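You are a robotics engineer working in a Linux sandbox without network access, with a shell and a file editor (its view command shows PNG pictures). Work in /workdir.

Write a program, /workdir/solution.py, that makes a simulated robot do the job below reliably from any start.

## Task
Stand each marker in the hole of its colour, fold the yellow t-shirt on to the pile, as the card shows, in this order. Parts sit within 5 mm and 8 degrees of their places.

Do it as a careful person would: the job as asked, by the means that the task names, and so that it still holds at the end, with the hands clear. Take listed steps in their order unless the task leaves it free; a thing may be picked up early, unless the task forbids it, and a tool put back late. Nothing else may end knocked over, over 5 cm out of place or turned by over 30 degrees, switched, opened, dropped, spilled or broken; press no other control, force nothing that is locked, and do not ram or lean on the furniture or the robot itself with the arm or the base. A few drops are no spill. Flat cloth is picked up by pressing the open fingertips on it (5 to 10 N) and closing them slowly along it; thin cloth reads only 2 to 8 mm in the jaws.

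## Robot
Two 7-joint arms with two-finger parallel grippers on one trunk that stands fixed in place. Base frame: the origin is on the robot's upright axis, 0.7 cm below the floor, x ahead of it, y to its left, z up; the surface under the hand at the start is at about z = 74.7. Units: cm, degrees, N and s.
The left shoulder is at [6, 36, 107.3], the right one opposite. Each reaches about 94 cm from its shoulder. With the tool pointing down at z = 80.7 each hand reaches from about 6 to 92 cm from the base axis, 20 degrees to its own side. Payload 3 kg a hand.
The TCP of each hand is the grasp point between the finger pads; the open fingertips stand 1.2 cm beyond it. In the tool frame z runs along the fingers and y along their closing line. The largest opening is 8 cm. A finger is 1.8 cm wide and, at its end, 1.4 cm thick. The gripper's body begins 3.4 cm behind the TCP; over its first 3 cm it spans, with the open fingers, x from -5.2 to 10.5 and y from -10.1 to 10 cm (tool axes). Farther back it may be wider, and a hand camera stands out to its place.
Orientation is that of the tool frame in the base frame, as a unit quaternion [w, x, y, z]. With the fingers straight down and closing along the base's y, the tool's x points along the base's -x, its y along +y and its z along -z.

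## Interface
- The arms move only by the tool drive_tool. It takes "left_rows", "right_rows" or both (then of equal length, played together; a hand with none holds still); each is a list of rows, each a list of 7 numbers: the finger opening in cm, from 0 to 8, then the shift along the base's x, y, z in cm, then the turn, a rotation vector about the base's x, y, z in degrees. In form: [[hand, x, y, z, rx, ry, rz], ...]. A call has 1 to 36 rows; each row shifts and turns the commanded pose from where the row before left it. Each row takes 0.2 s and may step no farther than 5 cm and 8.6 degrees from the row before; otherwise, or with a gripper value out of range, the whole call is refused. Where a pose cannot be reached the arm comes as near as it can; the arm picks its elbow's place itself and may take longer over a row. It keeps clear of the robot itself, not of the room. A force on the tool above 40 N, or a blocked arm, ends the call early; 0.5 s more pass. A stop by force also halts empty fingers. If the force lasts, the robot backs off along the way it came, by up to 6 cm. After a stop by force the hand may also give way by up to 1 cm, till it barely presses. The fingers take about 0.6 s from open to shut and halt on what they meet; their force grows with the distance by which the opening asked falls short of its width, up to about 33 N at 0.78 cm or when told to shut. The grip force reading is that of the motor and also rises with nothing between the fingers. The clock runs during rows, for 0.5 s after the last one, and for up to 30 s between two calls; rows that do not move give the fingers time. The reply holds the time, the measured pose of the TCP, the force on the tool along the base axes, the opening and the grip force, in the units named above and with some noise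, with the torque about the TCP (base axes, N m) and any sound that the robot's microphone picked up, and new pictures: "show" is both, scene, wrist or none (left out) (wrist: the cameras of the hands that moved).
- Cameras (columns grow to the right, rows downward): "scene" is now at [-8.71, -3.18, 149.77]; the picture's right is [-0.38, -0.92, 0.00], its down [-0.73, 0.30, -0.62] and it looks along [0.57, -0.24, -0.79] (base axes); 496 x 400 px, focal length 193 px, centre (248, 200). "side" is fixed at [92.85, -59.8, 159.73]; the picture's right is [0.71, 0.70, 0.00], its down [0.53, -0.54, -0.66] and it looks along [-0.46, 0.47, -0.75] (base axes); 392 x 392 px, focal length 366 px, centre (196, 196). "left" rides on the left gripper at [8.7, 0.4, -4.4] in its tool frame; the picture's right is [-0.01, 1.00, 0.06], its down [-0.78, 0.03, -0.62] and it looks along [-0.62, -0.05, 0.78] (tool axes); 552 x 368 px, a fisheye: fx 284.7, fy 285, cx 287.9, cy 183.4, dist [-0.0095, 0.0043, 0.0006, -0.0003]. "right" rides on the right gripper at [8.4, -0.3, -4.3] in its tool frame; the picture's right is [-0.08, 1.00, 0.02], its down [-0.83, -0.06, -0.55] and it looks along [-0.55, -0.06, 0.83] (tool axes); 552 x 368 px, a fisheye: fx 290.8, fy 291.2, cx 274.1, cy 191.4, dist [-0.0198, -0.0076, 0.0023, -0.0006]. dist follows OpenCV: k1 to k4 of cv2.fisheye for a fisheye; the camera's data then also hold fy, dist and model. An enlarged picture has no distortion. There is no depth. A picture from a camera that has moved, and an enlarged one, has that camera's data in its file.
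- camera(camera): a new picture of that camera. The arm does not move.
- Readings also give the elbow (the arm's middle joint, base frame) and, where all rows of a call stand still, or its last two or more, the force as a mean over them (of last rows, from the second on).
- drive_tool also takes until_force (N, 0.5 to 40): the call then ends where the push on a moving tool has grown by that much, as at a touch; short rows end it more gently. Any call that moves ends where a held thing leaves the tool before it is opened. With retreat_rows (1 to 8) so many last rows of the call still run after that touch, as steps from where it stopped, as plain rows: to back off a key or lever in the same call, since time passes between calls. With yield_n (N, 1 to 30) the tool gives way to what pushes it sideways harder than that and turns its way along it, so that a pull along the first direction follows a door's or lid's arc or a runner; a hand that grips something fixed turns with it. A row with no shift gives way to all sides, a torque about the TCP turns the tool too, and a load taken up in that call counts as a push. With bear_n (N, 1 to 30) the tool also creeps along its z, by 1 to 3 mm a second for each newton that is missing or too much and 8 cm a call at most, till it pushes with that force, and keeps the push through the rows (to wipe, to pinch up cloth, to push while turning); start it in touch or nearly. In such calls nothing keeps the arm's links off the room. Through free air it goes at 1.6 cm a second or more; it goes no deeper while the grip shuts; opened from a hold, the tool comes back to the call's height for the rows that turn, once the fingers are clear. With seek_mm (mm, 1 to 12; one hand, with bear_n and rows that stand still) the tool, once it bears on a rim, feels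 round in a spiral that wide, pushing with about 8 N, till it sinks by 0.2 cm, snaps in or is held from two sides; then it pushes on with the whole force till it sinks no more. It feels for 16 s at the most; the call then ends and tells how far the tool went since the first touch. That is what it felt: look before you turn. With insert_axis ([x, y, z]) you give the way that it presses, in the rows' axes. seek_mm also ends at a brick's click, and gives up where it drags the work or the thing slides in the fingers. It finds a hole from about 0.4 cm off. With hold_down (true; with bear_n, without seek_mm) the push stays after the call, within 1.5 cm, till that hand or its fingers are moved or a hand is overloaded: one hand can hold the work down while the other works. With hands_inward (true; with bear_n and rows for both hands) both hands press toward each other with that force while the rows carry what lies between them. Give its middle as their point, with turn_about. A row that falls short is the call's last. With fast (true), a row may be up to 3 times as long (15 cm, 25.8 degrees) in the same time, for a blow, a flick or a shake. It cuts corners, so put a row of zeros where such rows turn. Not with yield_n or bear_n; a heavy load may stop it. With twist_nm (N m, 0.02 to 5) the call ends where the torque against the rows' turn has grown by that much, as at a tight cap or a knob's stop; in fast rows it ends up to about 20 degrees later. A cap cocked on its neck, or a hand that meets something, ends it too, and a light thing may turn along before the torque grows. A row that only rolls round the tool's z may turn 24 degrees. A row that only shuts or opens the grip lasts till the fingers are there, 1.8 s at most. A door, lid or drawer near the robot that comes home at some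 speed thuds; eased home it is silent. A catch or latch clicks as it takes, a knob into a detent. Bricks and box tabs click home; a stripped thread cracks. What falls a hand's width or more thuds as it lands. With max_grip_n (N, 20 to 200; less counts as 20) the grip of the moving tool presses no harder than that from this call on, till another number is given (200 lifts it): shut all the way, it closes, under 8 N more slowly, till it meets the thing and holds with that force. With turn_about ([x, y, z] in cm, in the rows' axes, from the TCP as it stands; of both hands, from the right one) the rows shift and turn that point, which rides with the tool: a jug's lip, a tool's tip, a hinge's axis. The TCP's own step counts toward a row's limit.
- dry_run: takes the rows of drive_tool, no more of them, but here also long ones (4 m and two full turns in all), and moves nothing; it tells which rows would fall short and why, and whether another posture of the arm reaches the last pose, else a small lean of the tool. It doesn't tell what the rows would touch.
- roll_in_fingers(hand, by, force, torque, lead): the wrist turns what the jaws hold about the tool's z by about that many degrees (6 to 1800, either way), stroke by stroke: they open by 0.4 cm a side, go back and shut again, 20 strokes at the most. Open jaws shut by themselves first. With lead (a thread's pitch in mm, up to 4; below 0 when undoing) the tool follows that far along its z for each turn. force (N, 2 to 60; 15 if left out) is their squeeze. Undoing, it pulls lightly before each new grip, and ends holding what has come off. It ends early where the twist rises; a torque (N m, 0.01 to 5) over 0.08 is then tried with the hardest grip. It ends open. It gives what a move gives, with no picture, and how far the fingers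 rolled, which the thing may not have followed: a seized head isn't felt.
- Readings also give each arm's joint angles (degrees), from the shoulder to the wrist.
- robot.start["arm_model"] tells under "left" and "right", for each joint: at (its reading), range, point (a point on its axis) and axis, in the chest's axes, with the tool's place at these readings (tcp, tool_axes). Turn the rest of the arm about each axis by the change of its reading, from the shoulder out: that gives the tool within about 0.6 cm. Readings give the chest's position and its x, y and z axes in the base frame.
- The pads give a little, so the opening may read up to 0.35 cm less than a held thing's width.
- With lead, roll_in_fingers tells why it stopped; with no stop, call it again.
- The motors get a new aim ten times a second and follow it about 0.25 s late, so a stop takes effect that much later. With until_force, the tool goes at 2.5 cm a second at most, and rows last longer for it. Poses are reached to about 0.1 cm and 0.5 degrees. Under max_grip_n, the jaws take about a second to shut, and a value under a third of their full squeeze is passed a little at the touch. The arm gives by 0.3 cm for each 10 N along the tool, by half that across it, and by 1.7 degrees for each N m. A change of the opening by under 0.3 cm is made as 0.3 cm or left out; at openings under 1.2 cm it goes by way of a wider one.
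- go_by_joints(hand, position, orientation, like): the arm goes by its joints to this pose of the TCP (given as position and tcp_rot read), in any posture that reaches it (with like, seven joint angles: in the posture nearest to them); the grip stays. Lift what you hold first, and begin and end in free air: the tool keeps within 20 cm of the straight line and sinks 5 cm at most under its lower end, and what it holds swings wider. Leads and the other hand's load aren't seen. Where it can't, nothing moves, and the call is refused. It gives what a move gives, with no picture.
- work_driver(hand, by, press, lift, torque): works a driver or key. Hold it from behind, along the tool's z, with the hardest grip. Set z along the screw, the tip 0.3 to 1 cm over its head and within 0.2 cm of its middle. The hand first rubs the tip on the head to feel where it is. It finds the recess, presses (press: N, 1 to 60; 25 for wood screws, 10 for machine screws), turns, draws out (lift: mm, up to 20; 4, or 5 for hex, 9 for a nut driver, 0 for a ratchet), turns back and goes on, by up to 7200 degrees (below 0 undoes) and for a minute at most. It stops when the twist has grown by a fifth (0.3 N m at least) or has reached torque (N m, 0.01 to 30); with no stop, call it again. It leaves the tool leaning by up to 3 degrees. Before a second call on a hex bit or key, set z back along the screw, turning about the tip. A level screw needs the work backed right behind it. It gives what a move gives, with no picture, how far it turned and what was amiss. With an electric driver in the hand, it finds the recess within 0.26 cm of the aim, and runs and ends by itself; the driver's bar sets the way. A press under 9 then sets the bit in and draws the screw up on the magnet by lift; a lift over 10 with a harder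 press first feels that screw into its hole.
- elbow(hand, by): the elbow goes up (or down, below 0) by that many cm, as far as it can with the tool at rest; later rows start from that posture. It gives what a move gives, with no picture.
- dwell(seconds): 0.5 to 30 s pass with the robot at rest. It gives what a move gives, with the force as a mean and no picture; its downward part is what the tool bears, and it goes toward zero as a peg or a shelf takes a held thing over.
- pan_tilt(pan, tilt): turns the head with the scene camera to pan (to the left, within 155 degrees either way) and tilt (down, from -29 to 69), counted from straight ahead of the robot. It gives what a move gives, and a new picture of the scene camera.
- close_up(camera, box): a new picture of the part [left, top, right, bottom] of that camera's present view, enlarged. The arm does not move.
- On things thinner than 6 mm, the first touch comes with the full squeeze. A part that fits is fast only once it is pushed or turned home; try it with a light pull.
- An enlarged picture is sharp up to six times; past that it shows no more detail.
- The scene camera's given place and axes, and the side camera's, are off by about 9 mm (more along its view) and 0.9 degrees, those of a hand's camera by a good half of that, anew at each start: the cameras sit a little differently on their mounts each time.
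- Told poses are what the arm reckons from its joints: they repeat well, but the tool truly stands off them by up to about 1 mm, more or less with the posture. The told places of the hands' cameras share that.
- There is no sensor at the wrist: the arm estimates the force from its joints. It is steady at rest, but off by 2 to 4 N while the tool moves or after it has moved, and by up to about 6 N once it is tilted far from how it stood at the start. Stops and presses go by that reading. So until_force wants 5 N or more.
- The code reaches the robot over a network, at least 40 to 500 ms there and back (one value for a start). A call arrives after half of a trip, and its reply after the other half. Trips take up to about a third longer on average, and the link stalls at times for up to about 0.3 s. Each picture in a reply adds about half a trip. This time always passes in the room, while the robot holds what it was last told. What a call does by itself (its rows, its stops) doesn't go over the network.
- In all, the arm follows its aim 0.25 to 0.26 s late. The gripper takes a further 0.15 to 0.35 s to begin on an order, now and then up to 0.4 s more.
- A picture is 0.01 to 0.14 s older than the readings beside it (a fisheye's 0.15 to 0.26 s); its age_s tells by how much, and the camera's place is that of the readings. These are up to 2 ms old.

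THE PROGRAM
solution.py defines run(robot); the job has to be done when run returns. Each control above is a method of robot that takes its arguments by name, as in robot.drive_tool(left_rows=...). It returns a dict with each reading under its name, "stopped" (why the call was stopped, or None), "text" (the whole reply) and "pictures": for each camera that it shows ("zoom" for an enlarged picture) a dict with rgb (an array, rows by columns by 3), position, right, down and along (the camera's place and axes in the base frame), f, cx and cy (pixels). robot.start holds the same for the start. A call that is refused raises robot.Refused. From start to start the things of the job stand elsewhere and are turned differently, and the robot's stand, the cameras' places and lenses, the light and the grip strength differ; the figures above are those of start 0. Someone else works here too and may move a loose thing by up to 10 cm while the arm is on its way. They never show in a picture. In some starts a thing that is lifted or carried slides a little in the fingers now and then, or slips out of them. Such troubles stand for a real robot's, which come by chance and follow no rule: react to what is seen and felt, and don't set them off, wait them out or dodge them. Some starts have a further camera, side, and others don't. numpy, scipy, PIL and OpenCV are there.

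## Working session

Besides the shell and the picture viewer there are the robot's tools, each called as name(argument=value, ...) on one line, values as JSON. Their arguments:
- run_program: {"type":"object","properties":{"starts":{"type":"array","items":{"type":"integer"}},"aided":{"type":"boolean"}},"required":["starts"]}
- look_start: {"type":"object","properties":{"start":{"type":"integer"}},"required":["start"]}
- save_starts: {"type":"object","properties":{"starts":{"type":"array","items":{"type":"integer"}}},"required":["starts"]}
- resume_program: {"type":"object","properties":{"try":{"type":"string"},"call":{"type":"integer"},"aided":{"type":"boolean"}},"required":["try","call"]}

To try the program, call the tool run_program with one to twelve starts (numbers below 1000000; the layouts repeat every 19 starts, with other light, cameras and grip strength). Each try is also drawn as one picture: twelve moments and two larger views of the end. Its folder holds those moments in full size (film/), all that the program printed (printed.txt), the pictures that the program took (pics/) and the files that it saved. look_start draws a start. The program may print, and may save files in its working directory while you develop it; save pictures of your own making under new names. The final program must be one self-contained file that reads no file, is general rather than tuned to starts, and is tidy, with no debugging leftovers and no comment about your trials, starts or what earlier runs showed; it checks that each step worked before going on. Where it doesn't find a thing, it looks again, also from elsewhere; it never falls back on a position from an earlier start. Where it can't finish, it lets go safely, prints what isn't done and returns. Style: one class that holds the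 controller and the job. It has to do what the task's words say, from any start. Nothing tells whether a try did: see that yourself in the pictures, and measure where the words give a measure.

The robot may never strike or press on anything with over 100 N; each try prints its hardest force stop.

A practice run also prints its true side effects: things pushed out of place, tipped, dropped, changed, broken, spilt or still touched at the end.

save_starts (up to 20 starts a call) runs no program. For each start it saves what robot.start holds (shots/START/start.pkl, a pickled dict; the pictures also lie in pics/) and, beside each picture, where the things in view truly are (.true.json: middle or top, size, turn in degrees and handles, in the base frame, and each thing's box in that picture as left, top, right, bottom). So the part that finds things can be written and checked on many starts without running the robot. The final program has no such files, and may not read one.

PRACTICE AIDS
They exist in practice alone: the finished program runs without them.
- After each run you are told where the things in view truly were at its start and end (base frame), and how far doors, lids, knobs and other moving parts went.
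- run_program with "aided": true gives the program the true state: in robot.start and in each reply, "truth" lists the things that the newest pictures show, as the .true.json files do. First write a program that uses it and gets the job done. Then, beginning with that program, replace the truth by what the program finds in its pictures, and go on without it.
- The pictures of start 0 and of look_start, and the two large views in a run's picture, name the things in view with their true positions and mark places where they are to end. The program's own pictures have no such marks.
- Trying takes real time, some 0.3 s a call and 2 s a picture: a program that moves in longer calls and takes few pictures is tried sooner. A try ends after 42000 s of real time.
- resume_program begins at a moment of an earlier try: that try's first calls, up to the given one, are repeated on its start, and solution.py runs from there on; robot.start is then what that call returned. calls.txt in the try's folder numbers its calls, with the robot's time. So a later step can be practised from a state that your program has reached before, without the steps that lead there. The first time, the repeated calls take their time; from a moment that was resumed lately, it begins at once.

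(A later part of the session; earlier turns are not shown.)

```bash
cd /workdir && cat src/p2.py
```

```text
class Job:
    """The controller and the job."""

    def __init__(self, robot):
        self.robot = robot
        self.now = dict(robot.start)
        self.aim = {h: pose(np.zeros(3), grip=self.gap(h)) for h in HANDS}
        for hand in HANDS:
            self.aim[hand] = self.measured(hand)
        self.mount = {name: np.zeros(6) for name in HANDS + ("scene",)}
        self.head = None
        self.table = 74.2
        self.tones = self.dropped_at = None
        self.misses = 0
        self.chance = np.random.default_rng(0)

    # -------------------------------------------------------------- moving

    def gap(self, hand):
        return float(np.clip(self.now[hand + "_finger_gap"], 0, 8))

    def measured(self, hand):
        w, x, y, z = self.now[hand + "_tcp_rot"]
        turn = Rotation.from_quat([x, y, z, w]).as_matrix() * [-1, 1, -1]
        yaw, tilt, roll = Rotation.from_matrix(turn).as_euler("ZYX", degrees=True)
        aim = self.aim[hand]
        return pose(self.now[hand + "_position"], near(yaw, aim[3]), tilt, roll, aim[6])

    def changed(self, hand, shift=(0, 0, 0), **parts):
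        """The hand's present aim, shifted and with some of its parts replaced."""
        new = self.aim[hand].copy()
        new[:3] += shift
        for name, value in parts.items():
            new[("x", "y", "z", "yaw", "tilt", "roll", "grip").index(name)] = value
        return new

    def move(self, ways, step=4.8, rest=0, skips=4, **options):
        """Drives one hand or both through lists of poses, in step with each other.

        step is the longest shift in a row: one number, or one for each pose.
        Rows that are out of reach on the way are skipped, a few times at most.
        Returns whether the hands came to the last poses.
        """
        ways = {h: np.atleast_2d(w) for h, w in ways.items()}
        track = {h: [self.aim[h]] for h in ways}
        legs = len(next(iter(ways.values())))
        for i, longest in enumerate(np.broadcast_to(step, legs)):
            change = {h: ways[h][i] - track[h][-1] for h in ways}
            count = max(max(norm(c[:3]) / longest, abs(c[6]) / longest / 1.5,
                            np.hypot(abs(c[3]) + abs(c[5]), c[4]) / 8) for c in change.values())
            for hand in ways:
                rows = max(1, int(np.ceil(count - 1e-6)))
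                track[hand] += list(np.linspace(track[hand][-1], ways[hand][i], rows + 1)[1:])
        track = {h: np.array(t + t[-1:] * rest) for h, t in track.items()}
        rows = {}
        for hand in ways:
            part = track[hand][:37]
            turns = Rotation.from_euler("ZYX", part[:, 3:6], degrees=True)
            rows[hand + "_rows"] = np.column_stack([
                np.clip(part[1:, 6], 0, 8), np.diff(part[:, :3], axis=0),
                (turns[1:] * turns[:-1].inv()).as_rotvec(degrees=True)]).tolist()
        self.now.update(self.robot.drive_tool(**rows, **options))
        self.aim.update({h: t[:37][-1].copy() for h, t in track.items()})
        stopped, pressing = bool(self.now["stopped"]), "bear_n" in options
        arrived = all(self.is_at(h, self.aim[h]) for h in ways)
        if stopped or pressing or not arrived:
            self.aim.update({h: self.measured(h) for h in ways})
        onward = 37
        if not (arrived or pressing):
            onward = 3 + int(sum(norm((t[:37] - self.measured(h))[:, :6]) for h, t in track.items()).argmin())
            skips -= 1
        if not stopped and skips >= 0 and len(next(iter(track.values()))) > onward:
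            return self.move({h: t[onward:] for h, t in track.items()}, np.max(step), 0, skips, **options)
        return not stopped and (arrived or pressing)

    def is_at(self, hand, goal):
        off = self.measured(hand) - goal
        return norm(off[:3]) < 1.0 and np.abs(off[3:6]).max() < 5

    def trim(self, goals, within=0.12):
        """Removes what is left between the measured poses and the goals."""
        for _ in range(3):
            off = {h: g - self.measured(h) for h, g in goals.items()}
            if all(norm(o[:3]) < within and np.abs(o[3:6]).max() < 1.2 for o in off.values()):
                break
            if any(norm(o[:3]) > 4 for o in off.values()):
                return False
            for hand in goals:
                self.aim[hand] = self.measured(hand)
            if not self.move(goals, step=2, rest=1):
                return False
        return all(norm((g - self.measured(h))[:3]) < 3 * within for h, g in goals.items())

    def travel(self, goals, clear=17.0, **options):
        """Goes to the goals by way of a height at which nothing stands."""
        ways = {}
        for hand, goal in goals.items():
            up, over = self.aim[hand].copy(), np.array(goal)
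            up[2], over[2] = (max(z, self.table + clear) for z in (up[2], over[2]))
            ways[hand] = [up, over, goal + pose(min(3.2, over[2] - goal[2]) * UP), goal]
        return self.move(ways, step=(4.8, 4.8, 3.5, 0.8), **options)

    def parked(self, hand):
        return pose([30, 48 * SIDE[hand], 120], grip=8)

    def park(self, *hands):
        """Takes hands out of the head camera's sight."""
        goals = {h: self.parked(h) for h in hands or HANDS}
        goals = {h: g for h, g in goals.items() if norm(g - self.aim[h]) > 1}
        if goals:
            self.travel(goals, skips=0)
        for hand, goal in goals.items():
            twist = np.abs(self.now[hand + "_joint angles"])[[0, 2, 4]].max()
            if self.aim[hand][2] < self.table + 16:
                self.move({hand: reaching(hand, self.changed(hand, z=self.table + 20))})
            if (twist > 45 or not self.is_at(hand, goal)) and not self.unwind(hand, goal):
                self.travel({hand: goal})

    def unwind(self, hand, goal):
        """Goes to a pose in free air by the joints, into a posture with the elbow up."""
        x, y, z, w = Rotation.from_matrix(tool_axes(goal[3:6])).as_quat()
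        wrist = goal[:3] - 20 * tool_axes(goal[3:6])[:, 2]
        swing = -SIDE[hand] * bearing(wrist[:2] - [6, 36 * SIDE[hand]])
        spin = swing + SIDE[hand] * goal[3]
        bend = goal[4] * np.sin(np.radians(spin))
        easy = [swing, 10, 0, 115, float(bend), 70, float(np.clip(spin - 0.4 * bend, -200, 110))]
        try:
            self.now.update(self.robot.go_by_joints(
                hand=hand, position=goal[:3].tolist(), orientation=[w, x, y, z], like=easy))
        except self.robot.Refused:
            return False
        self.aim[hand][:6] = goal[:6]
        self.aim[hand] = self.measured(hand)
        return self.is_at(hand, goal)

    # ------------------------------------------------------------- looking

    def hand_picture(self, hand):
        return remounted(self.robot.camera(camera=hand)["pictures"][hand], self.mount[hand])

    def head_picture(self, points):
        """An enlarged picture of the head camera that holds all these points."""
        size = np.array(self.head["rgb"].shape[1::-1], float)
        pixels = project(remounted(self.head, self.mount["scene"]), np.reshape(points, (-1, 3)))
        low, high = pixels.min(0), pixels.max(0)
        half = size / 2 * np.clip(((high - low) / size).max(), 1 / 7, 1)
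        middle = np.clip((low + high) / 2, half, size - half)
        box = np.round([*(middle - half), *(middle + half)]).astype(int).tolist()
        cam = self.robot.close_up(camera="scene", box=box)["pictures"]["zoom"]
        return remounted(cam, self.mount["scene"])

    def head_picture_of(self, centre, half):
        return self.head_picture(centre + half * at(np.vstack([np.eye(2), -np.eye(2)]), 0))

    def viewpoint(self, target, distance, yaw, tilt):
        """The pose from which a hand's camera sees the target clear of the fingers."""
        sight = np.array([-np.sin(np.radians(27)), 0, np.cos(np.radians(27))])
        point = target - tool_axes([yaw, tilt, 0]) @ (HAND_CAMERA + distance * sight)
        return pose(point, yaw, tilt, grip=8)

    def find_boards(self):
        """Rough places of the pile and of the markers' board."""
        for pan, tilt in ((0, 48), (-20, 52), (20, 52), (0, 38)):
            self.head = self.robot.pan_tilt(pan=pan, tilt=tilt)["pictures"]["scene"]
            grid = level_plane((55, 0), self.table + 2, (30, 85), 0.4)
            r, g, b = log_colours(sample(self.head, grid), 0.5)
            blue = blobs((b - r > 0.26) & (g - r > 0.14), 600)
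            if not blue:
                continue
            pile = grid[ndimage.binary_fill_holes(blue[0])].mean(0)
            score = (norm(grid - pile) > 40).astype(float)
            for mask, size, power in (((g - r > 0.18) & (g - b > 0.1), 70, 0.3),
                                      ((b - r > 0.3) & (b - g > 0.14), 70, 0.3),
                                      (b - g > np.median(b - g) + 0.22, 45, 1.0)):
                score *= ndimage.uniform_filter(mask.astype(float), size).clip(0) ** power
            if score.max() > 0.005:
                score = ndimage.gaussian_filter(score, 5)
                return pile[:2], grid.reshape(-1, 3)[score.argmax(), :2] + [3, 0]
        raise RuntimeError("the pile and the markers' board are not to be seen")

    def survey(self):
        """Looks at both boards from several sides, to learn how the cameras sit."""
        self.park()
        self.pile_spot, self.board_spot = self.find_boards()
        spots = {"left": at(self.pile_spot, self.table + 4), "right": at(self.board_spot, self.table + 1)}
        from_head = {h: self.head_picture_of(spots[h], 21) for h in HANDS}
        views = {h: [] for h in HANDS}
        for yaw, tilt in ((0, 32), (-65, 10), (0, -8), (80, -5), (130, 25)):
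            goals = {h: self.viewpoint(spots[h], 34, -SIDE[h] * yaw, tilt) for h in HANDS}
            self.move(goals, rest=3)
            for hand in HANDS:
                views[hand].append((hand, self.hand_picture(hand)))
        groups = [(views[h] + [("scene", from_head[h])], spots[h]) for h in HANDS]
        self.calibrate(groups)
        self.views = {h: [remounted(c, self.mount[h]) for _, c in views[h]] for h in HANDS}
        self.park()
        self.map_table()
        self.feel_table()

    def calibrate(self, groups):
        """Finds the mounting errors with which all pictures agree."""
        names = list(self.mount)
        spread = np.tile([0.01, 0.01, 0.01, 0.5, 0.5, 0.5], 3)
        tracks = [list(track_features([c for _, c in views], level_plane(spot, spot[2], (22, 20), 0.1)))
                  for views, spot in groups]
        if min(seen.shape[1] for _, seen in tracks) < 6:
            raise RuntimeError("the cameras do not show the same things")

        def solve(errors):
            mount = dict(zip(names, (errors * spread).reshape(3, 6)))
            return [triangulate([remounted(c, mount[n]) for n, c in views], *track)
                    for (views, _), track in zip(groups, tracks)]

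        def misfit(errors, weights):
            return np.concatenate([(miss * w[:, None]).ravel() / 0.003 for (_, miss), w in zip(solve(errors), weights)] + [errors])

        errors = np.zeros(18)
        for limit in (0.03, 0.015, 0.008, 0.005, 0.004, 0.004):
            weights = [np.exp(-(norm(miss).max(0) / limit) ** 2) for _, miss in solve(errors)]
            errors = optimize.least_squares(misfit, errors, args=(weights,), max_nfev=4).x
        self.mount = dict(zip(names, (errors * spread).reshape(3, 6)))
        points = solve(errors)[1][0][weights[1] >= min(0.3, np.median(weights[1]))]
        self.table = float(np.percentile(points[:, 2], 12)) - 0.5

    def map_table(self):
        """Maps the bare top of the table, and the room that the shirt has on it."""
        middle = (self.pile_spot + self.board_spot) / 2
        grid = level_plane((55, middle[1] - 15), self.table, (42, 68), 0.4)
        cam = self.head_picture(at([[30, middle[1] + 48], [30, middle[1] - 72], [90, middle[1]],
                                    [16, middle[1]]], self.table))
        image = sample(cam, grid)
        g = log_colours(image)[1]
        yellow, red = yellowness(image)
        between = (np.abs(grid[..., 0] - 57) < 18) & (np.abs(grid[..., 1] - middle[1]) < 24)
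        yellow, red = yellow - np.median(yellow[between]), red - np.median(red[between])

        best = (-np.inf, None, None)
        starts = at(np.column_stack([np.arange(16, 42, 0.3), np.zeros(87)]), 0)[:, None, :2]
        for angle in np.arange(-14, 14.1, 0.5):
            ahead, along = axes(angle)
            lines = starts + np.arange(-24, 28)[:, None] * along
            drop = grid_values(grid, g, lines + 0.8 * ahead) - grid_values(grid, g, lines - 0.8 * ahead)
            drop = np.percentile(drop, 25, axis=1)
            drop *= np.median(grid_values(grid, g, lines + 2 * ahead), axis=1) > np.median(g[between]) - 0.6
            if drop.max() > best[0]:
                best = (drop.max(), angle, starts[drop.argmax(), 0])
        _, self.table_angle, self.table_edge = best
        on_top = (grid[..., :2] - self.table_edge) @ heading(self.table_angle) > 0

        bare = (yellow > -0.17) & (yellow < 0.16) & (np.abs(red) < 0.1)
        self.bare = morph(morph(bare, cv2.MORPH_CLOSE, 1), cv2.MORPH_OPEN, 3) & on_top
        things = morph(yellow < -0.17, cv2.MORPH_OPEN, 2) & on_top
        self.board, self.tall = np.zeros_like(on_top), np.zeros_like(on_top)
        for thing in blobs(things, 700):
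            centre = grid[thing].mean(0)[:2]
            if norm(centre - self.board_spot) < 12:
                self.board |= hull_of(thing)
            elif norm(centre - self.pile_spot) > 15 and centre[0] > 62:
                self.tall |= ndimage.binary_fill_holes(thing)
        self.map_grid, self.on_top = grid, on_top

    def feel_table(self):
        """Finds the table's height with the fingertips."""
        grid = self.map_grid
        cost = norm(grid[..., :2] - (self.board_spot + [0, -22])) + 100 * (signed_distance(self.bare, 0.4) < 11)
        spot = grid.reshape(-1, 3)[cost.argmin()]
        self.travel({"right": pose(at(spot, self.table + TIP + 1.5), grip=3)}, rest=2)
        self.move({"right": self.changed("right", -4.5 * UP)}, step=0.15, until_force=6)
        if not self.now["stopped"]:
            raise RuntimeError("the table is not where the cameras show it")
        self.move({"right": self.aim["right"]}, rest=6, bear_n=6)
        self.table = self.measured("right")[2] - TIP
        self.park("right")
```

```bash
cd /workdir && cat src/p4.py
```

```text
    # ------------------------------------------- seeing the pile and the room

    def from_above(self, centre):
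        """A picture that the left hand takes straight down on a spot."""
        self.travel({"left": reaching("left", self.viewpoint(at(centre, self.table + 4), 36, 0, 27))}, rest=3)
        return self.hand_picture("left")

    def pile_in(self, cam, centre):
        """The pile's middle, the way its collar points and its size, or None."""
        grid = level_plane(centre, self.table + PILE_HEIGHT - 1, (26, 26), 0.12)
        r, g, b = log_colours(sample(cam, grid))
        blue = np.minimum(b - r, 2 * (g - r))
        parts = blobs(morph(blue > max(0.2, np.percentile(blue, 97) / 2), cv2.MORPH_OPEN, 3), 10000)
        if not parts:
            return None
        top = hull_of(parts[0])
        middle, size, angle = cv2.minAreaRect(outline_of(grid, top).astype(np.float32))
        face = hull_of(blobs(top & (r > np.median(r[top]) + 0.4))[0])
        eyes = morph(face, cv2.MORPH_ERODE, 5) & (r < np.median(r[face]) - 0.7)
        if not eyes.any() or not 15 < min(size) < max(size) < 27:
            return None
        collar = bearing(grid[eyes].mean(0) - grid[face].mean(0))
        angle = near(near(angle + 90 * (size[1] > size[0]), collar, 180), 0)
        return SimpleNamespace(middle=np.array(middle), angle=angle, length=max(size), width=min(size))

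    def look_at_pile(self):
        for _ in range(3):
            self.pile = self.pile_in(self.from_above(self.pile_spot), self.pile_spot)
            if self.pile is None:
                self.park()
                self.pile_spot = self.find_boards()[0]
                continue
            centred = norm(self.pile.middle - self.pile_spot) < 5
            self.pile_spot = self.pile.middle
            if centred:
                return self.map_room()
        raise RuntimeError("the pile is not to be seen")

    def map_room(self):
        """Maps how high things stand on the table, and the room between them."""
        grid = self.map_grid[..., :2]
        along, across = np.moveaxis(np.abs((grid - self.pile.middle) @ axes(self.pile.angle).T), -1, 0)
        pile = (along < self.pile.length / 2) & (across < self.pile.width / 2)
        under_pile = (along < self.pile.length / 2 + 4.5) & (across < self.pile.width / 2 + 1.5)
        row = np.min([norm(grid - point[:2]) for point in np.linspace(*self.row(), 9)], 0)
        card = np.clip(3 * (signed_distance(self.tall, 0.4) + 1), 0, 27)
        self.heights = np.max([0.6 * (self.board | under_pile), (PILE_HEIGHT - 0.3) * pile,
                               5.2 * (row < 4.2), 14.5 * (row < 2.4), card], 0)
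        self.room = signed_distance(self.on_top & (self.heights < 1), 0.4)
        self.flat = signed_distance(self.on_top & (self.heights == 0), 0.4)
        between = (grid[..., 1] < self.pile_spot[1]) & (grid[..., 1] > self.board_spot[1])
        self.middle = grid.reshape(-1, 2)[np.where(between, self.flat - 0.6 * np.abs(grid[..., 0] - 52), 0).argmax()]

    def best_place(self, cloth, pairs, ways):
        """The origin and the way of the frame in which a piece of cloth lies best.

        The points of the cloth have to lie clear of everything, and the pairs of
        points (left, right) have to be in easy reach of the two hands.
        """
        best = (np.inf, None, None)
        for way in ways:
            origins = self.middle - cloth.mean(0) @ axes(way) + box_points((-14, 14), (-14, 14), 1.0)
            points = origins[:, None] + cloth @ axes(way)
            cost = (excess(2.5, grid_values(self.map_grid, self.room, points)) ** 2).sum(1) / 3
            cost += excess(2, grid_values(self.map_grid, self.flat, points)).sum(1) / 4
            cost += abs(way - np.mean(ways)) / 10 + norm(points.mean(1) - self.middle) / 10
            for pair in np.array(pairs) @ axes(way):
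                facing, tilt = bearing(pair[0] - pair[1]) - 90, lean_apart(norm(pair[0] - pair[1]))
                for hand, own, other in zip(HANDS, pair, pair[::-1]):
                    points = at(origins + own, self.table + TIP + 0.7)
                    tool = tool_axes([facing - 90 * SIDE[hand], tilt, 0])
                    stretch = stretch_of(hand, points, tool[:, 2])
                    shape = points[:, None] + 1.1 * HAND_SHAPE @ tool.T
                    sunk = self.table + grid_values(self.map_grid, self.heights, shape) - shape[..., 2]
                    cost += excess(stretch, 67) ** 2 / (3 if tilt else 8) + excess(27, stretch) ** 2 / 8
                    cost += np.clip(sunk.max(1) + 0.5, 0, 2)
                    cost += crowding(hand, origins + own, origins + other) ** 2 / 4
            if cost.min() < best[0]:
                best = (cost.min(), origins[cost.argmin()], way)
        return best[1:]

    # ---------------------------------------------------- seeing the shirt

    def shirt_in(self, cam, grid, tones):
        """What a picture shows of the shirt on a grid, given how yellow table and cloth are."""
        res = norm(grid[0, 1] - grid[0, 0])
        yellow, red = yellowness(sample(cam, grid))
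        stand = np.min([norm(to_height(cam, grid, h[2] - 2) - h + 2 * UP) for h in self.holes.values()], 0)
        mask = (yellow > np.mean(tones)) & (red < 0.6 * yellow) & (stand > 5)
        parts = blobs(morph(morph(mask, cv2.MORPH_OPEN, 2), cv2.MORPH_CLOSE, 2), 60 / res ** 2)
        if not parts:
            return None
        white = morph(yellow < min(tones[0] - 0.08, 0.45 * tones[1]), cv2.MORPH_OPEN, 1)
        mask = ndimage.binary_fill_holes(parts[0])
        for patch in blobs(white & ~mask, 4 / res ** 2):
            if (patch & hull_of(mask)).sum() > 0.8 * patch.sum():
                mask = ndimage.binary_fill_holes(mask | morph(patch, cv2.MORPH_DILATE, 2))
        picture = morph(mask & (yellow < 0.5 * tones[1]), cv2.MORPH_OPEN, 2)
        return SimpleNamespace(grid=grid, mask=mask, outline=outline_of(grid, mask), middle=grid[mask].mean(0)[:2],
                               area=mask.sum() * res ** 2, picture=picture, face_up=picture.sum() * res ** 2 > 15)

    def tones_in(self, cam, grid):
        """How yellow the table and the shirt look in a picture."""
        image = sample(cam, grid)
        yellow, shown = yellowness(image)[0], morph(image.max(-1) > 25, cv2.MORPH_ERODE, 3)
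        wood = np.percentile(yellow[shown & (grid_values(self.map_grid, self.flat, grid) > 2)
                                    & (grid_values(self.map_grid, self.bare, grid) > 0.5)], 35)
        cloth = np.sort(yellow[shown])[-int(80 / norm(grid[0, 1] - grid[0, 0]) ** 2)]
        return wood, max(np.median(yellow[shown & (yellow >= (wood + cloth) / 2)]), wood + 0.2)

    def look_at_shirt(self, height=0.5):
        """The shirt on the table, with its edges taken to lie at that height."""
        for half in (34, 60):
            grid = level_plane(self.middle, self.table + height, (38, half + 4), 0.2)
            frame = self.middle + np.array([[-32, 0], [-20, half], [-20, -half], [30, half], [30, -half]])
            cam = self.head_picture(at(frame, self.table))
            self.tones = self.tones or self.tones_in(cam, grid)
            seen = self.shirt_in(cam, grid, self.tones)
            if seen and (half == 60 or np.abs(seen.outline - self.middle)[:, 1].max() < half):
                return seen
        raise RuntimeError("the yellow t-shirt is not to be seen")

    def faces_robot(self):
        """Whether the shirt that hangs from both hands shows its picture."""
        left, right = (self.aim[h][:3] for h in HANDS)
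        grid = plane((left + right) / 2 - 26 * UP, UP, unit(left - right), (17, 20), 0.2)
        seen = self.shirt_in(self.head_picture(grid[::20, ::20]), grid, self.tones)
        if seen is None:
            raise RuntimeError("the t-shirt does not hang from the hands")
        return seen.face_up

    # --------------------------------------------------- handling the cloth

    def cleared(self, goal):
        """The goal, raised till the hand touches nothing."""
        points = goal[:3] + HAND_SHAPE @ tool_axes(goal[3:6]).T
        sunk = self.table + 0.3 + grid_values(self.map_grid, self.heights, points) - points[:, 2]
        return goal + pose(max(sunk.max(), 0) * UP)

    def grasp_pose(self, hand, point, yaws, opening, tilts=(0, -10, 10, -20, 20)):
        """How hard it is for a hand to pinch at a point, and its easiest pose there."""
        options = []
        for rank, yaw in enumerate(yaws):
            easy = easy_yaw(hand, point)
            for tilt in tilts:
                goal = self.cleared(pose(at(point, self.table + TIP), near(yaw, easy), tilt, 0, opening))
                stretch = stretch_of(hand, goal[:3], tool_axes(goal[3:6])[:, 2])
                cost = (rank + abs(tilt) / 8 + excess(abs(goal[3] - easy), 100) / 15 + excess(30, stretch)
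                        + 2 * excess(stretch, 69) + 20 * excess(goal[2] - self.table, TIP + 1.3))
                options.append((cost, goal))
        return min(options, key=lambda option: option[0])

    def both_hands(self, points, facing, height, lead=0.0, grip=0.0):
        """Poses of both hands side by side, cameras outward, leaning apart if they are close.

        The fingers close along the facing direction and point that way by lead.
        """
        tilt = lean_apart(norm(points["left"] - points["right"]))
        return {h: self.cleared(reaching(h, pose(at(points[h], self.table + height), facing - 90 * SIDE[h],
                                                 tilt, lead * SIDE[h], grip))) for h in HANDS}

    def holds(self, hands):
        return all(0.08 < self.gap(h) < 2.5 for h in hands)

    def pinch(self, grasps, press=7):
        """Presses the open fingers on the cloth and shuts them; lets go unless all hold."""
        there = self.travel(grasps) or all(norm((g - self.aim[h])[:2]) < 1 and self.aim[h][2] - g[2] < 2.5
                                           for h, g in grasps.items())
        if there:
            ways = {h: [self.aim[h]] * 4 + [self.changed(h, grip=grip) for grip in (*np.linspace(g[6], 1.3, 5)[1:], 0)]
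                    for h, g in grasps.items()}
            if not self.move(ways, bear_n=press):
                self.move({h: self.changed(h, grip=0) for h in grasps})
            if self.holds(grasps):
                return True
        self.let_go(grasps)
        return False

    def carry(self, way, step=3.5):
        """Takes the cloth through a list of poses of one hand or both."""
        arrived = self.move({h: [goals[h] for goals in way] for h in way[0]}, step=step)
        if not self.holds(way[0]):
            raise RuntimeError("the t-shirt slipped out of the fingers")
        if not arrived and max(norm((g - self.aim[h])[:3]) for h, g in way[-1].items()) > 3:
            raise RuntimeError("the hands could not carry the t-shirt all the way")

    def let_go(self, hands, sweep=(0, 0)):
        """Opens the fingers, strokes the pinched cloth flat by a sweep and leaves."""
        self.move({h: [self.changed(h, grip=3.5), self.cleared(reaching(h, self.changed(h, at(sweep, 0.1), grip=3.5))),
                       reaching(h, self.changed(h, at(sweep, 9), grip=3.5)),
                       reaching(h, self.changed(h, at(sweep, 0), z=max(self.aim[h][2] + 9, self.table + 20), grip=3.5))]
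                   for h in hands}, step=(4, 1.5, 3, 4.8))
        self.park(*hands)

    def put_down(self):
        """Sets down whatever the hands still hold, on the free part of the table."""
        hands = [h for h in HANDS if self.aim[h][6] == 0 and self.holds([h])]
        for hand in HANDS:
            if hand not in hands:
                self.park(hand)
        if hands:
            shift = at(self.middle - np.mean([self.aim[h][:2] for h in hands], 0), 0)
            high = max(self.aim[h][2] for h in hands)
            if high > self.table + 15:
                self.move({h: [reaching(h, self.changed(h, f * shift, z=z))
                               for f, z in ((0, self.table + 50), (1, self.table + 50), (1, self.table + 10))]
                           for h in hands})
            self.let_go(hands)

    # ------------------------------------------------------------ spreading

    def tip_grasp(self, hand, seen, tip, opening):
        """A pinch across an end of the cloth that sticks out."""
        cloth = seen.grid[seen.mask][:, :2]
        outward = bearing(tip - cloth[norm(cloth - tip) < 9].mean(0))
        point = seated(seen.grid, seen.mask, tip - 1.5 * heading(outward), outward + 90, opening)
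        return self.grasp_pose(hand, point, (outward + 180, outward), opening)

    def hang_up(self, height, widest):
        """Lifts what both hands hold, turns it across the robot's view and draws it taut."""
        left, right = (self.aim[h][:2] for h in HANDS)
        middle, width, facing = (left + right) / 2, norm(left - right), near(bearing(left - right) - 90, 0)
        start = self.both_hands(abreast(middle, facing, width), facing, 2)
        way = []
        for part in np.linspace(0.1, 1, 10):
            risen, turned = min(1.0, 1.5 * part), excess(part, 0.2) / 0.8
            turn = facing * (1 - turned)
            goals = self.both_hands(abreast(middle + turned * (self.middle - middle), turn, width), turn, height * risen)
            way.append({h: g + (1 - risen) * (self.aim[h] - start[h]) for h, g in goals.items()})
        self.carry(way, step=4.8)
        if widest > width + 0.5:
            self.move(self.both_hands(abreast(self.middle, 0, widest), 0, height), step=0.5, until_force=6)

    def lay_out(self, end, trail, length, facing):
        """Lowers the hanging cloth so that this length of it trails from the hands in the direction trail."""
        left, right = (self.aim[h][:3] for h in HANDS)
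        middle, width, high = (left + right)[:2] / 2, norm(left - right) - 0.6, left[2] - self.table
        first = end + (length + 3) * heading(trail)
        way = [self.both_hands(abreast(middle + part * (first - middle), part * facing, width), part * facing, high)
               for part in np.linspace(0.2, 1, 5)]
        for along, height in ((length + 2, length + 2.5), *np.linspace((length - 5, length - 3), (4, 7), 7), (0, 3)):
            way.append(self.both_hands(abreast(end + along * heading(trail), facing, width), facing, height))
        self.carry(way, step=3.7)
        self.let_go(HANDS)

    def spread_ends(self):
        """Draws the two held ends apart and lays the cloth between them on the table."""
        cloth = np.vstack([np.linspace((along, -half), (along, half), 6) for along, half in ((0, 25), (15, 21), (30, 16))])
        end, trail = self.best_place(cloth, [[(0, 21), (0, -21)], [(28, 15), (28, -15)]], range(-25, 26, 5))
        self.hang_up(38, 54)
        self.lay_out(end, trail, 31, trail)

    def spread_by_far_ends(self, seen):
        """Hangs the shirt from an end; its lowest point is then a sleeve or a corner of the hem."""
        tips = seen.outline[cv2.convexHull(seen.outline.astype(np.float32), returnPoints=False)[:, 0]]
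        behind = excess(unit(tips - seen.middle) @ unit(seen.middle - self.head["position"][:2]), 0.2)
        if self.dropped_at is None:
            score = norm(tips - seen.middle) - 12 * behind * (seen.area < 650)
        else:
            score = norm(tips - self.dropped_at)
        score += self.chance.normal(0, 0.3 + self.misses, len(tips))
        options = [(*self.tip_grasp(hand, seen, tips[i], 3.6 + min(self.misses, 3)), score[i], hand)
                   for i in np.argsort(-score)[:8] for hand in HANDS]
        _, grasp, _, hand = min(options, key=lambda option: option[0] - option[2])
        self.dropped_at = None
        if not self.pinch({hand: grasp}):
            return False
        other, yaw, across = HANDS[hand == "left"], -90 * SIDE[hand], heading(105 * SIDE[hand])

        def held(along, height):
            return {hand: self.cleared(reaching(hand, pose(at(self.middle - [3, 0] + along * across, self.table + height), yaw)))}

        self.carry([{hand: reaching(hand, pose(at(seen.middle, self.table + 25), grasp[3]))},
                    held(-8, 56), held(-13, 54), held(-12, 48), held(19, 20)], step=4.5)
        for opening in (3.6, 5):
            seen = self.look_at_shirt()
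            tip = seen.outline[(seen.outline @ across).argmin()]
            if (self.aim[hand][:2] - tip) @ across < 25:
                break
            grasp = self.tip_grasp(other, seen, tip, opening)[1]
            if self.pinch({other: grasp}):
                self.spread_ends()
                return True
        self.carry([held(8, 45), held(-4, 30), held(12, 5)], step=4.5)
        self.dropped_at = self.aim[hand][:2].copy()
        self.let_go([hand])
        return True

    def spread_by_sleeves(self, seen, cuffs):
        cuffs = sorted(cuffs, key=lambda cuff: -cuff[1])
        grasps = {h: self.tip_grasp(h, seen, cuff, 3.4 + min(self.misses, 2))[1] for h, cuff in zip(HANDS, cuffs)}
        if not self.pinch(grasps):
            return False
        self.spread_ends()
        return True

    def corner_grasps(self, seen, corners, opening, margin, turns=(0,)):
        """Pinches of both hands at the two corners of an edge.

        The fingers close across the edge, or as nearly so as the turns and the room allow.
        """
        facing = near(bearing(corners["left"] - corners["right"]) - 90, 0)
        opening, margin = opening + 0.5 * min(self.misses, 3), margin + 0.2 * min(self.misses, 3)
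        left, right = (seated(seen.grid, seen.mask, corners[h], facing, opening, margin) for h in HANDS)
        width = max(norm(left - right), 12.5)
        points = abreast((left + right) / 2, bearing(left - right) - 90, width)
        if width < 23:
            choices = [{h: [lean_apart(width) + SIDE[h] * sway] for h in HANDS} for sway in (0, 5, -5, 10, -10)]
        else:
            choices = [{h: [-18] if SIDE[h] * facing > 60 else [0, -10, 12, -20, 24] for h in HANDS}]
        yaws = {h: facing - 90 * SIDE[h] + np.array(turns) for h in HANDS}
        best = min(({h: self.grasp_pose(h, points[h], yaws[h], opening, tilts[h]) for h in HANDS} for tilts in choices),
                   key=lambda pair: round(pair["left"][0] + pair["right"][0], 3))
        return {h: pose(g[:3], near(g[3], yaws[h][0]), *g[4:]) for h, (_, g) in best.items()}

    def folding_place(self):
        """Where to lay the hem, and which way it points: aslant, so that both hands reach a side or an end."""
        cloth = np.vstack([SHIRT, (SHIRT + np.roll(SHIRT, 1, 0)) / 2, box_points((-14, 14), (-8, 8), 9)])
        cloth = np.clip(cloth, -21, 21) * [-1, 1] - [19.2, 0]
        ends = [[(along, half), (along, -half)] for along, half in ((0, 13.5), (0, 6.8), (-21, 8), (-40, 6.8))]
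        sides = [[(-0.5, 13 * side), (-30, 18 * side)] for side in (1, -1)]
        return self.best_place(cloth, ends + sides, range(30, 56, 5))

    def spread_by_hem(self, seen, corners):
        """Lays the shirt face down with its collar toward the robot.

        If it hangs the wrong way round for that, it is laid sideways, so that the hands can change corners.
        """
        if not self.pinch(self.corner_grasps(seen, corners, 2.6, 0.2)):
            return False
        self.hang_up(46, 28.5)
        if self.faces_robot():
            side = 1 if self.middle[1] > 0 else -1
            hem = np.array([(0, 13.5), (0, -13.5)])
            end, trail = self.best_place(box_points((-2, 34), (-15, 15), 8), [hem, -hem], side * np.arange(80, 101, 5))
            self.lay_out(end, trail, 24, trail)
            seen = self.look_at_shirt()
            if not self.pinch(self.corner_grasps(seen, end_corners(seen.outline, trail + 180), 2.8, 0.3)):
                return False
            self.hang_up(46, 28.5)
        end, facing = self.folding_place()
        self.lay_out(end, facing + 180, 40, facing)
        return True

    def spread_shirt(self):
        """Unfolds the shirt step by step till it lies ready for folding; returns it and the box of its body."""
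        done = []
        for _ in range(16):
            seen = self.look_at_shirt()
            lay, share = fit_lay(seen.outline, folded=False)
            flat = share > 0.86
            if flat:
                body = box_around(seen.outline, near(lay[2] + 180, 0), (0.52, 0.92))
                smooth = turned_in(seen, body) < 0.1 * len(done)
                if smooth and not seen.face_up and 20 < body.angle < 70 and done[-1:] == ["hem"]:
                    return seen, body
                hem, cuffs = ([corner_of(seen.outline, lay, c, side) for side in (-1, 1)] for c in (HEM, CUFF_TOP))
                if not smooth and done[-1:] == ["hem"] and not self.misses:
                    hem = None
            else:
                lay, share = fit_lay(seen.outline, folded=True)
                hem, cuffs = (corners_in_sight(seen.outline, lay, corner) for corner in (HEM, CUFF_TOP))
            if hem and share > 0.84 and done[-4:] != ["hem"] * 4:
                step, held = "hem", self.spread_by_hem(seen, dict(zip(HANDS, sorted(hem, key=lambda c: -c[1]))))
            elif cuffs and share > 0.8 and abs(unit(cuffs[0] - cuffs[1])[1]) > 0.4 and done[-2:] != ["sleeves"] * 2:
                step, held = "sleeves", self.spread_by_sleeves(seen, cuffs)
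            else:
                step, held = "ends", self.spread_by_far_ends(seen)
            done.append(step)
            self.misses = 0 if held else self.misses + 1
        raise RuntimeError("the t-shirt could not be spread out")
```

```bash
cd /workdir && cat src/p5.py src/dbg.py dev/full.py
```

```text
    # -------------------------------------------------------------- folding

    def fold_edge(self, hand, outward):
        """How far the folded cloth reaches out beside the fingers that hold it, or None."""
        cam = self.hand_picture(hand)
        outward = at(outward, 0)
        strip = plane(at(self.aim[hand], self.table + 1.1) + 8.5 * outward, -outward, np.cross(outward, UP), (6.5, 1.0), 0.1)
        profile = ndimage.gaussian_filter1d(yellowness(sample(cam, strip))[0].mean(1), 2)
        rise = profile[8:] - profile[:-8]
        steps = np.flatnonzero(rise > max(0.12, 0.8 * rise.max()))
        return 15.0 - 0.1 * (steps[0] + 5) if len(steps) else None

    def fold_side(self, seen, body, side):
        """Carries a corner of the hem and the sleeve over the back; the hem end is made a little narrower."""
        frame = axes(body.angle) * [[1], [side]]
        for self.misses in range(4):
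            scores = [seen.outline @ (way @ frame) for way in ([1, 1], [-0.8, 1])]
            corners = {h: seen.outline[score > score.max() - 0.3].mean(0) for h, score in zip(HANDS, scores)}
            grasps = self.corner_grasps(seen, corners, 2.7, 0.2, (0, -20, 20, -40, 40, -65, 65, -90, 90))
            if self.pinch(grasps):
                break
            seen = self.look_at_shirt()
        else:
            raise RuntimeError("a side of the t-shirt could not be pinched")
        start = {h: (g[:2] - body.middle) @ frame.T for h, g in grasps.items()}
        line = {h: self.pile.width / 2 - 0.4 - 0.025 * start[h][0] for h in HANDS}
        end = {h: 2 * line[h] - start[h][1] + 2.0 for h in HANDS}
        low = {"left": 2.5, "right": 3.2 if side > 0 else 4.0}

        def held(part, rise):
            goals = {}
            for hand, (along, out) in start.items():
                height = max(TIP + 0.8 * rise * (out - line[hand] - 1), TIP + (low[hand] - TIP) * min(1, 4 * part))
                point = at(body.middle + [along, out + part * (end[hand] - out)] @ frame, self.table + height)
                yaw, tilt = grasps[hand][3:5]
                goals[hand] = self.cleared(reaching(hand, pose(point, yaw, min(tilt, tilt * excess(1, 2 * part)))))
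            return goals

        self.carry([held(*stage) for stage in ((0.08, 0.3), (0.28, 0.8), (0.5, 1), (0.72, 0.8), (1, 0))], step=3)
        for _ in range(2):
            reach = {h: self.fold_edge(h, frame[1]) for h in HANDS}
            spare = {h: 0 if reach[h] is None else np.clip(end[h] + reach[h] - line[h], 0, 1.8) for h in HANDS}
            if max(spare.values()) < 0.3:
                break
            end.update({h: end[h] - 1.6 * spare[h] for h in HANDS})
            self.carry([held(1, 0)], step=1.5)
        self.let_go(HANDS, -1.5 * frame[1])
        return self.look_at_shirt(0.8)

    def fold_hem_up(self, seen, facing):
        """Lays the strip's hem on its collar with both hands."""
        for self.misses in range(3):
            strip = box_around(seen.outline, facing)
            if strip.width > self.pile.width + 7 or strip.length < 36:
                raise RuntimeError("the sides of the t-shirt are not folded in")
            grasps = self.corner_grasps(seen, end_corners(seen.outline, strip.angle), 3.6, 0.4)
            if self.pinch(grasps):
                break
            seen = self.look_at_shirt(0.8)
        else:
            raise RuntimeError("the hem could not be pinched")
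        frame = axes(strip.angle)
        start = {h: (g[:2] - strip.middle) @ frame.T for h, g in grasps.items()}
        half = (start["left"][1] - start["right"][1]) / 2
        fold = self.pile.length - 2.0 - strip.length / 2
        end = {h: np.array([2 * fold - start[h][0] + 1.0, SIDE[h] * half]) for h in HANDS}
        self.carry([self.both_hands({h: strip.middle + (start[h] + part * (end[h] - start[h])) @ frame for h in HANDS},
                                    strip.angle, height) for part, height in ((0.03, 3), (0.35, 13.5), (0.65, 13.5), (1, 4))], step=4)
        self.let_go(HANDS, -3 * frame[0])
        return strip.angle

    # ---------------------------------------------------------- on the pile

    def laying(self, middle, width):
        """The hands' way, as (points, height, lead), that turns the hanging packet over on to a pile at middle."""
        end = 3.0 - self.pile.length / 2
        return [(abreast(middle + (end + along) * heading(self.pile.angle), self.pile.angle, width), PILE_HEIGHT + height, lead)
                for along, height, lead in ((21, 26, 10), (21, 22.5, 10), (16.5, 18.5, 12), (5, 8, 18), (0, 3.0, 18))]

    def handy_pile_place(self, packet):
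        """The nearest place for the pile at which both hands reach over it."""
        shifts = box_points((-20, 8), (-30, 0), 1.0)
        shifts = np.vstack([[0, 0], shifts[norm(shifts) > 3]])
        cost = 3.0 * (norm(shifts) > 0) + norm(shifts) / 8
        for points, height, _ in self.laying(self.pile.middle, 16):
            point = at(points["right"], self.table + height)
            fingers = at(np.sin(np.radians(36)) * unit((point - shoulder("right"))[:2]), -np.cos(np.radians(36)))
            cost += 2 * excess(stretch_of("right", point + at(shifts, 0), fingers), 69)
        board = self.pile.middle + shifts[:, None] + box_points((-15.5, 13.5), (-11, 11), 4) @ axes(self.pile.angle)
        along, across = np.moveaxis(np.abs((board - packet.middle) @ axes(packet.angle).T), -1, 0)
        apart = np.maximum(along - packet.length / 2, across - packet.width / 2).min(1)
        free = grid_values(self.map_grid, signed_distance(self.on_top & ~self.tall, 0.4), board).min(1)
        cost += (norm(shifts) > 0) * (3 * excess(3, apart) + 3 * excess(1, free))
        return self.pile.middle + shifts[cost.argmin()]

    def slide_pile(self, middle, angle):
        """Draws the pile along by the tab of its board."""
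        def on_tab(centre, way):
            point = centre - (self.pile.length / 2 + 3.0) * heading(way)
            return pose(at(point, self.table + TIP + 0.5), way, -16, grip=8)

        start, end = on_tab(self.pile.middle, self.pile.angle), on_tab(middle, angle)
        if self.travel({"left": start + pose(UP)}):
            self.move({"left": start - pose(0.8 * UP)}, step=0.3, until_force=8)
            self.move({"left": self.aim["left"]}, rest=4, bear_n=14)
            end[2] = self.aim["left"][2]
            self.move({"left": end}, step=1.0, rest=1, bear_n=14)
            self.move({"left": self.changed("left", at(-2 * heading(angle), 6))}, step=1.5)
        self.pile_spot = middle

    def take_packet(self, facing):
        """Pinches the two corners of the packet's fold and lifts it till it hangs."""
        for misses in range(3):
            seen = self.look_at_shirt(1.5)
            packet = box_around(seen.outline, facing)
            if packet.length > self.pile.length + 7 or packet.width > self.pile.width + 7:
                raise RuntimeError("the t-shirt is not folded in half")
            frame = axes(packet.angle)
            points = {h: c + [-1.0 - 0.5 * misses, -1.3 * SIDE[h]] @ frame
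                      for h, c in end_corners(seen.outline, packet.angle).items()}
            if self.pinch(self.both_hands(points, packet.angle, TIP + 0.6, -10, 4.4)):
                middle, width = (points["left"] + points["right"]) / 2, norm(points["left"] - points["right"])
                self.carry([self.both_hands(abreast(middle - back * frame[0], part * packet.angle, width), part * packet.angle, height, lead)
                            for back, part, height, lead in ((0.5, 1, 4, -10), (6, 1, 16, 0), (7, 0.85, 22, 0), (7, 0.5, 31, 0))], step=3)
                return width + 0.5
        raise RuntimeError("the folded t-shirt could not be pinched")

    def lay_on_pile(self, width):
        self.carry([self.both_hands(points, self.pile.angle, height, lead)
                    for points, height, lead in self.laying(self.pile.middle, width)], step=2.5)
        self.let_go(HANDS, -2.5 * heading(self.pile.angle))

    def fold_shirt(self):
        self.look_at_pile()
        home = self.pile
        self.park()
        seen, body = self.spread_shirt()
        for side in (1, -1):
            seen = self.fold_side(seen, body, side)
        facing = self.fold_hem_up(seen, body.angle)
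        packet = box_around(self.look_at_shirt(1.5).outline, facing)
        self.look_at_pile()
        home, place = self.pile, self.handy_pile_place(packet)
        moved = norm(place - home.middle) > 1
        if moved:
            self.slide_pile(place, home.angle)
            self.look_at_pile()
        self.park()
        self.lay_on_pile(self.take_packet(facing))
        if moved:
            self.slide_pile(home.middle, home.angle)
        self.park()


import time, pickle, json, sys
np.set_printoptions(precision=2, suppress=True, linewidth=200)
LOG = open("log.txt", "w")
def log(*a):
    print(*a, file=LOG, flush=True)


class Spy:
    def __init__(self, robot):
        self._r = robot; self.start = robot.start; self.Refused = robot.Refused
        self.n = 0; self.t0 = time.time(); self.truth = robot.start.get("truth", []); self.t = 0

    def __getattr__(self, name):
        f = getattr(self._r, name)
        def call(**kw):
            r = f(**kw); self.n += 1
            if r.get("pictures") and "truth" in r:
                self.truth = r["truth"]
            who = []; fr = sys._getframe(1)
            while fr and len(who) < 3:
                if fr.f_code.co_name not in ("move", "<listcomp>", "<dictcomp>"): who.append(fr.f_code.co_name)
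                fr = fr.f_back
            self.t = r.get("t", self.t)
            hs = [h for h in HANDS if h + "_rows" in kw or kw.get("hand") == h]
            log(f"#{self.n} t={self.t} real={time.time()-self.t0:.0f} {name} {'<'.join(who)}",
                *[f"{h[0]}{r[h+'_position']} F{r[h+'_force']} gap{r[h+'_finger_gap']} q{np.round(r[h+'_joint angles']).astype(int).tolist()}" for h in hs],
                ("STOP " + r["stopped"][:150]) if r.get("stopped") else "")
            tx = r.get("text", "")
            if "short" in tx or "near" in tx or "limit" in tx: log("   TEXT", " | ".join(l for l in tx.split("\n") if not l.startswith(("left_", "right_", "chest", "head", "t:")))[:500])
            return r
        return call

    def thing(self, name="yellow t-shirt"):
        return next((t for t in self.truth if t["name"] == name), None)


def save(name, im):
    cv2.imwrite(name + ".png", im[..., ::-1] if im.ndim == 3 else im.astype(np.uint8) * (255 if im.dtype == bool else 1))


def dump(job, tag=""):
    d = {k: v for k, v in job.__dict__.items() if k not in ("robot", "now", "views", "im", "imgrid", "last") and not callable(v)}
    pickle.dump(d, open(f"state_{job.robot.n}{tag}.pkl", "wb"))


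def restore(robot, blob):
    import zlib, base64
    spy = Spy(robot)
    if "left_position" not in spy.start:
        spy.start = {**spy.start, **spy.dwell(seconds=0.5)}
    j = Dbg(spy)
    j.__dict__.update(pickle.loads(zlib.decompress(base64.b85decode(blob))))
    for h in HANDS: j.aim[h] = j.measured(h)
    return j


_fit = fit_lay
def fit_lay(outline, folded):
    r = _fit(outline, folded); log("fit", folded, r[0], round(r[1], 3)); return r


_box = box_around
def box_around(*a):
    r = _box(*a); log("box", r.middle, np.array([r.angle, r.length, r.width])); return r


class Dbg(Job):
    def look_at_shirt(self, height=0.5):
        s = Job.look_at_shirt(self, height); t = self.robot.thing(); tag = sys._getframe(1).f_code.co_name
        log("seen", tag, round(s.area), s.face_up, t)
        im = sample(self.last, s.grid)
        for i, c in enumerate(t.get('own_corners', []) + [t['neck']] if t and 'neck' in t else []):
            cv2.circle(im, tuple(grid_pixels(s.grid, np.array(c)).round().astype(int).tolist()), 2, [(255,0,0),(255,0,0),(0,0,255),(0,0,255),(0,255,0)][i], -1)
        for p in grid_pixels(s.grid, s.outline[::5]).round().astype(int): im[p[1], p[0]] = 255
        self.im, self.imgrid, self.imname = im, s.grid, f'v{self.robot.n:03d}_{tag}'
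        save(self.imname, im); dump(self)
        return s

    def head_picture(self, points):
        self.last = Job.head_picture(self, points); return self.last

    def faces_robot(self):
        r = Job.faces_robot(self); log("faces_robot", r); save(f'v{self.robot.n:03d}_hang', cv2.resize(self.last['rgb'], (380, 306))); return r

    def pinch(self, grasps, **k):
        r = Job.pinch(self, grasps, **k); log("pinch", r, grasps, [self.gap(h) for h in grasps])
        for g in grasps.values():
            a, b = grid_pixels(self.imgrid, g[:2] + np.outer([-.5, .5], g[6] * heading(g[3] + 90))).round().astype(int).tolist()
            cv2.line(self.im, a, b, (0, 255, 255) if r else (255, 0, 255), 2)
        save(self.imname, self.im)
        return r

    def fold_edge(self, hand, outward):
        r = Job.fold_edge(self, hand, outward); o = at(outward, 0); log("edge", hand, r)
        g = plane(at(self.aim[hand], self.table + 1.1) + 5 * o, o, np.cross(UP, o), (12, 12), 0.08); im = sample(self.last, g)
        if r: cv2.circle(im, grid_pixels(g, self.aim[hand][:2] + r * outward).round().astype(int).tolist(), 3, (255, 0, 0), -1)
        save(f'v{self.robot.n:03d}_edge_{hand}', im); return r

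    def hand_picture(self, hand):
        self.last = Job.hand_picture(self, hand); return self.last

    def look_at_pile(self):
        Job.look_at_pile(self); log("pile", self.pile, "middle", self.middle)

    def top(self, tag="top"):
        cam = self.from_above(self.pile_spot); g = level_plane(self.pile_spot, self.table + 6, (19, 19), .1, self.pile.angle)
        im = sample(cam, g); log(tag, self.robot.thing())
        c = self.pile_spot + np.array([[1, 1], [1, -1], [-1, -1], [-1, 1]]) * [self.pile.length / 2, self.pile.width / 2] @ axes(self.pile.angle)
        cv2.polylines(im, [grid_pixels(g, c).round().astype(np.int32)], True, (255, 0, 0), 1)
        save(f'v{self.robot.n:03d}_{tag}', im); self.park()


def guarded(j, f):
    import traceback
    try: f()
    except Exception as e:
        log(traceback.format_exc()); print("EXC", repr(e))
def run(robot):
    j=Dbg(Spy(robot)); j.survey()
    guarded(j,lambda:print(j.stand_markers()))
    guarded(j,j.fold_shirt); j.put_down(); j.top()
```

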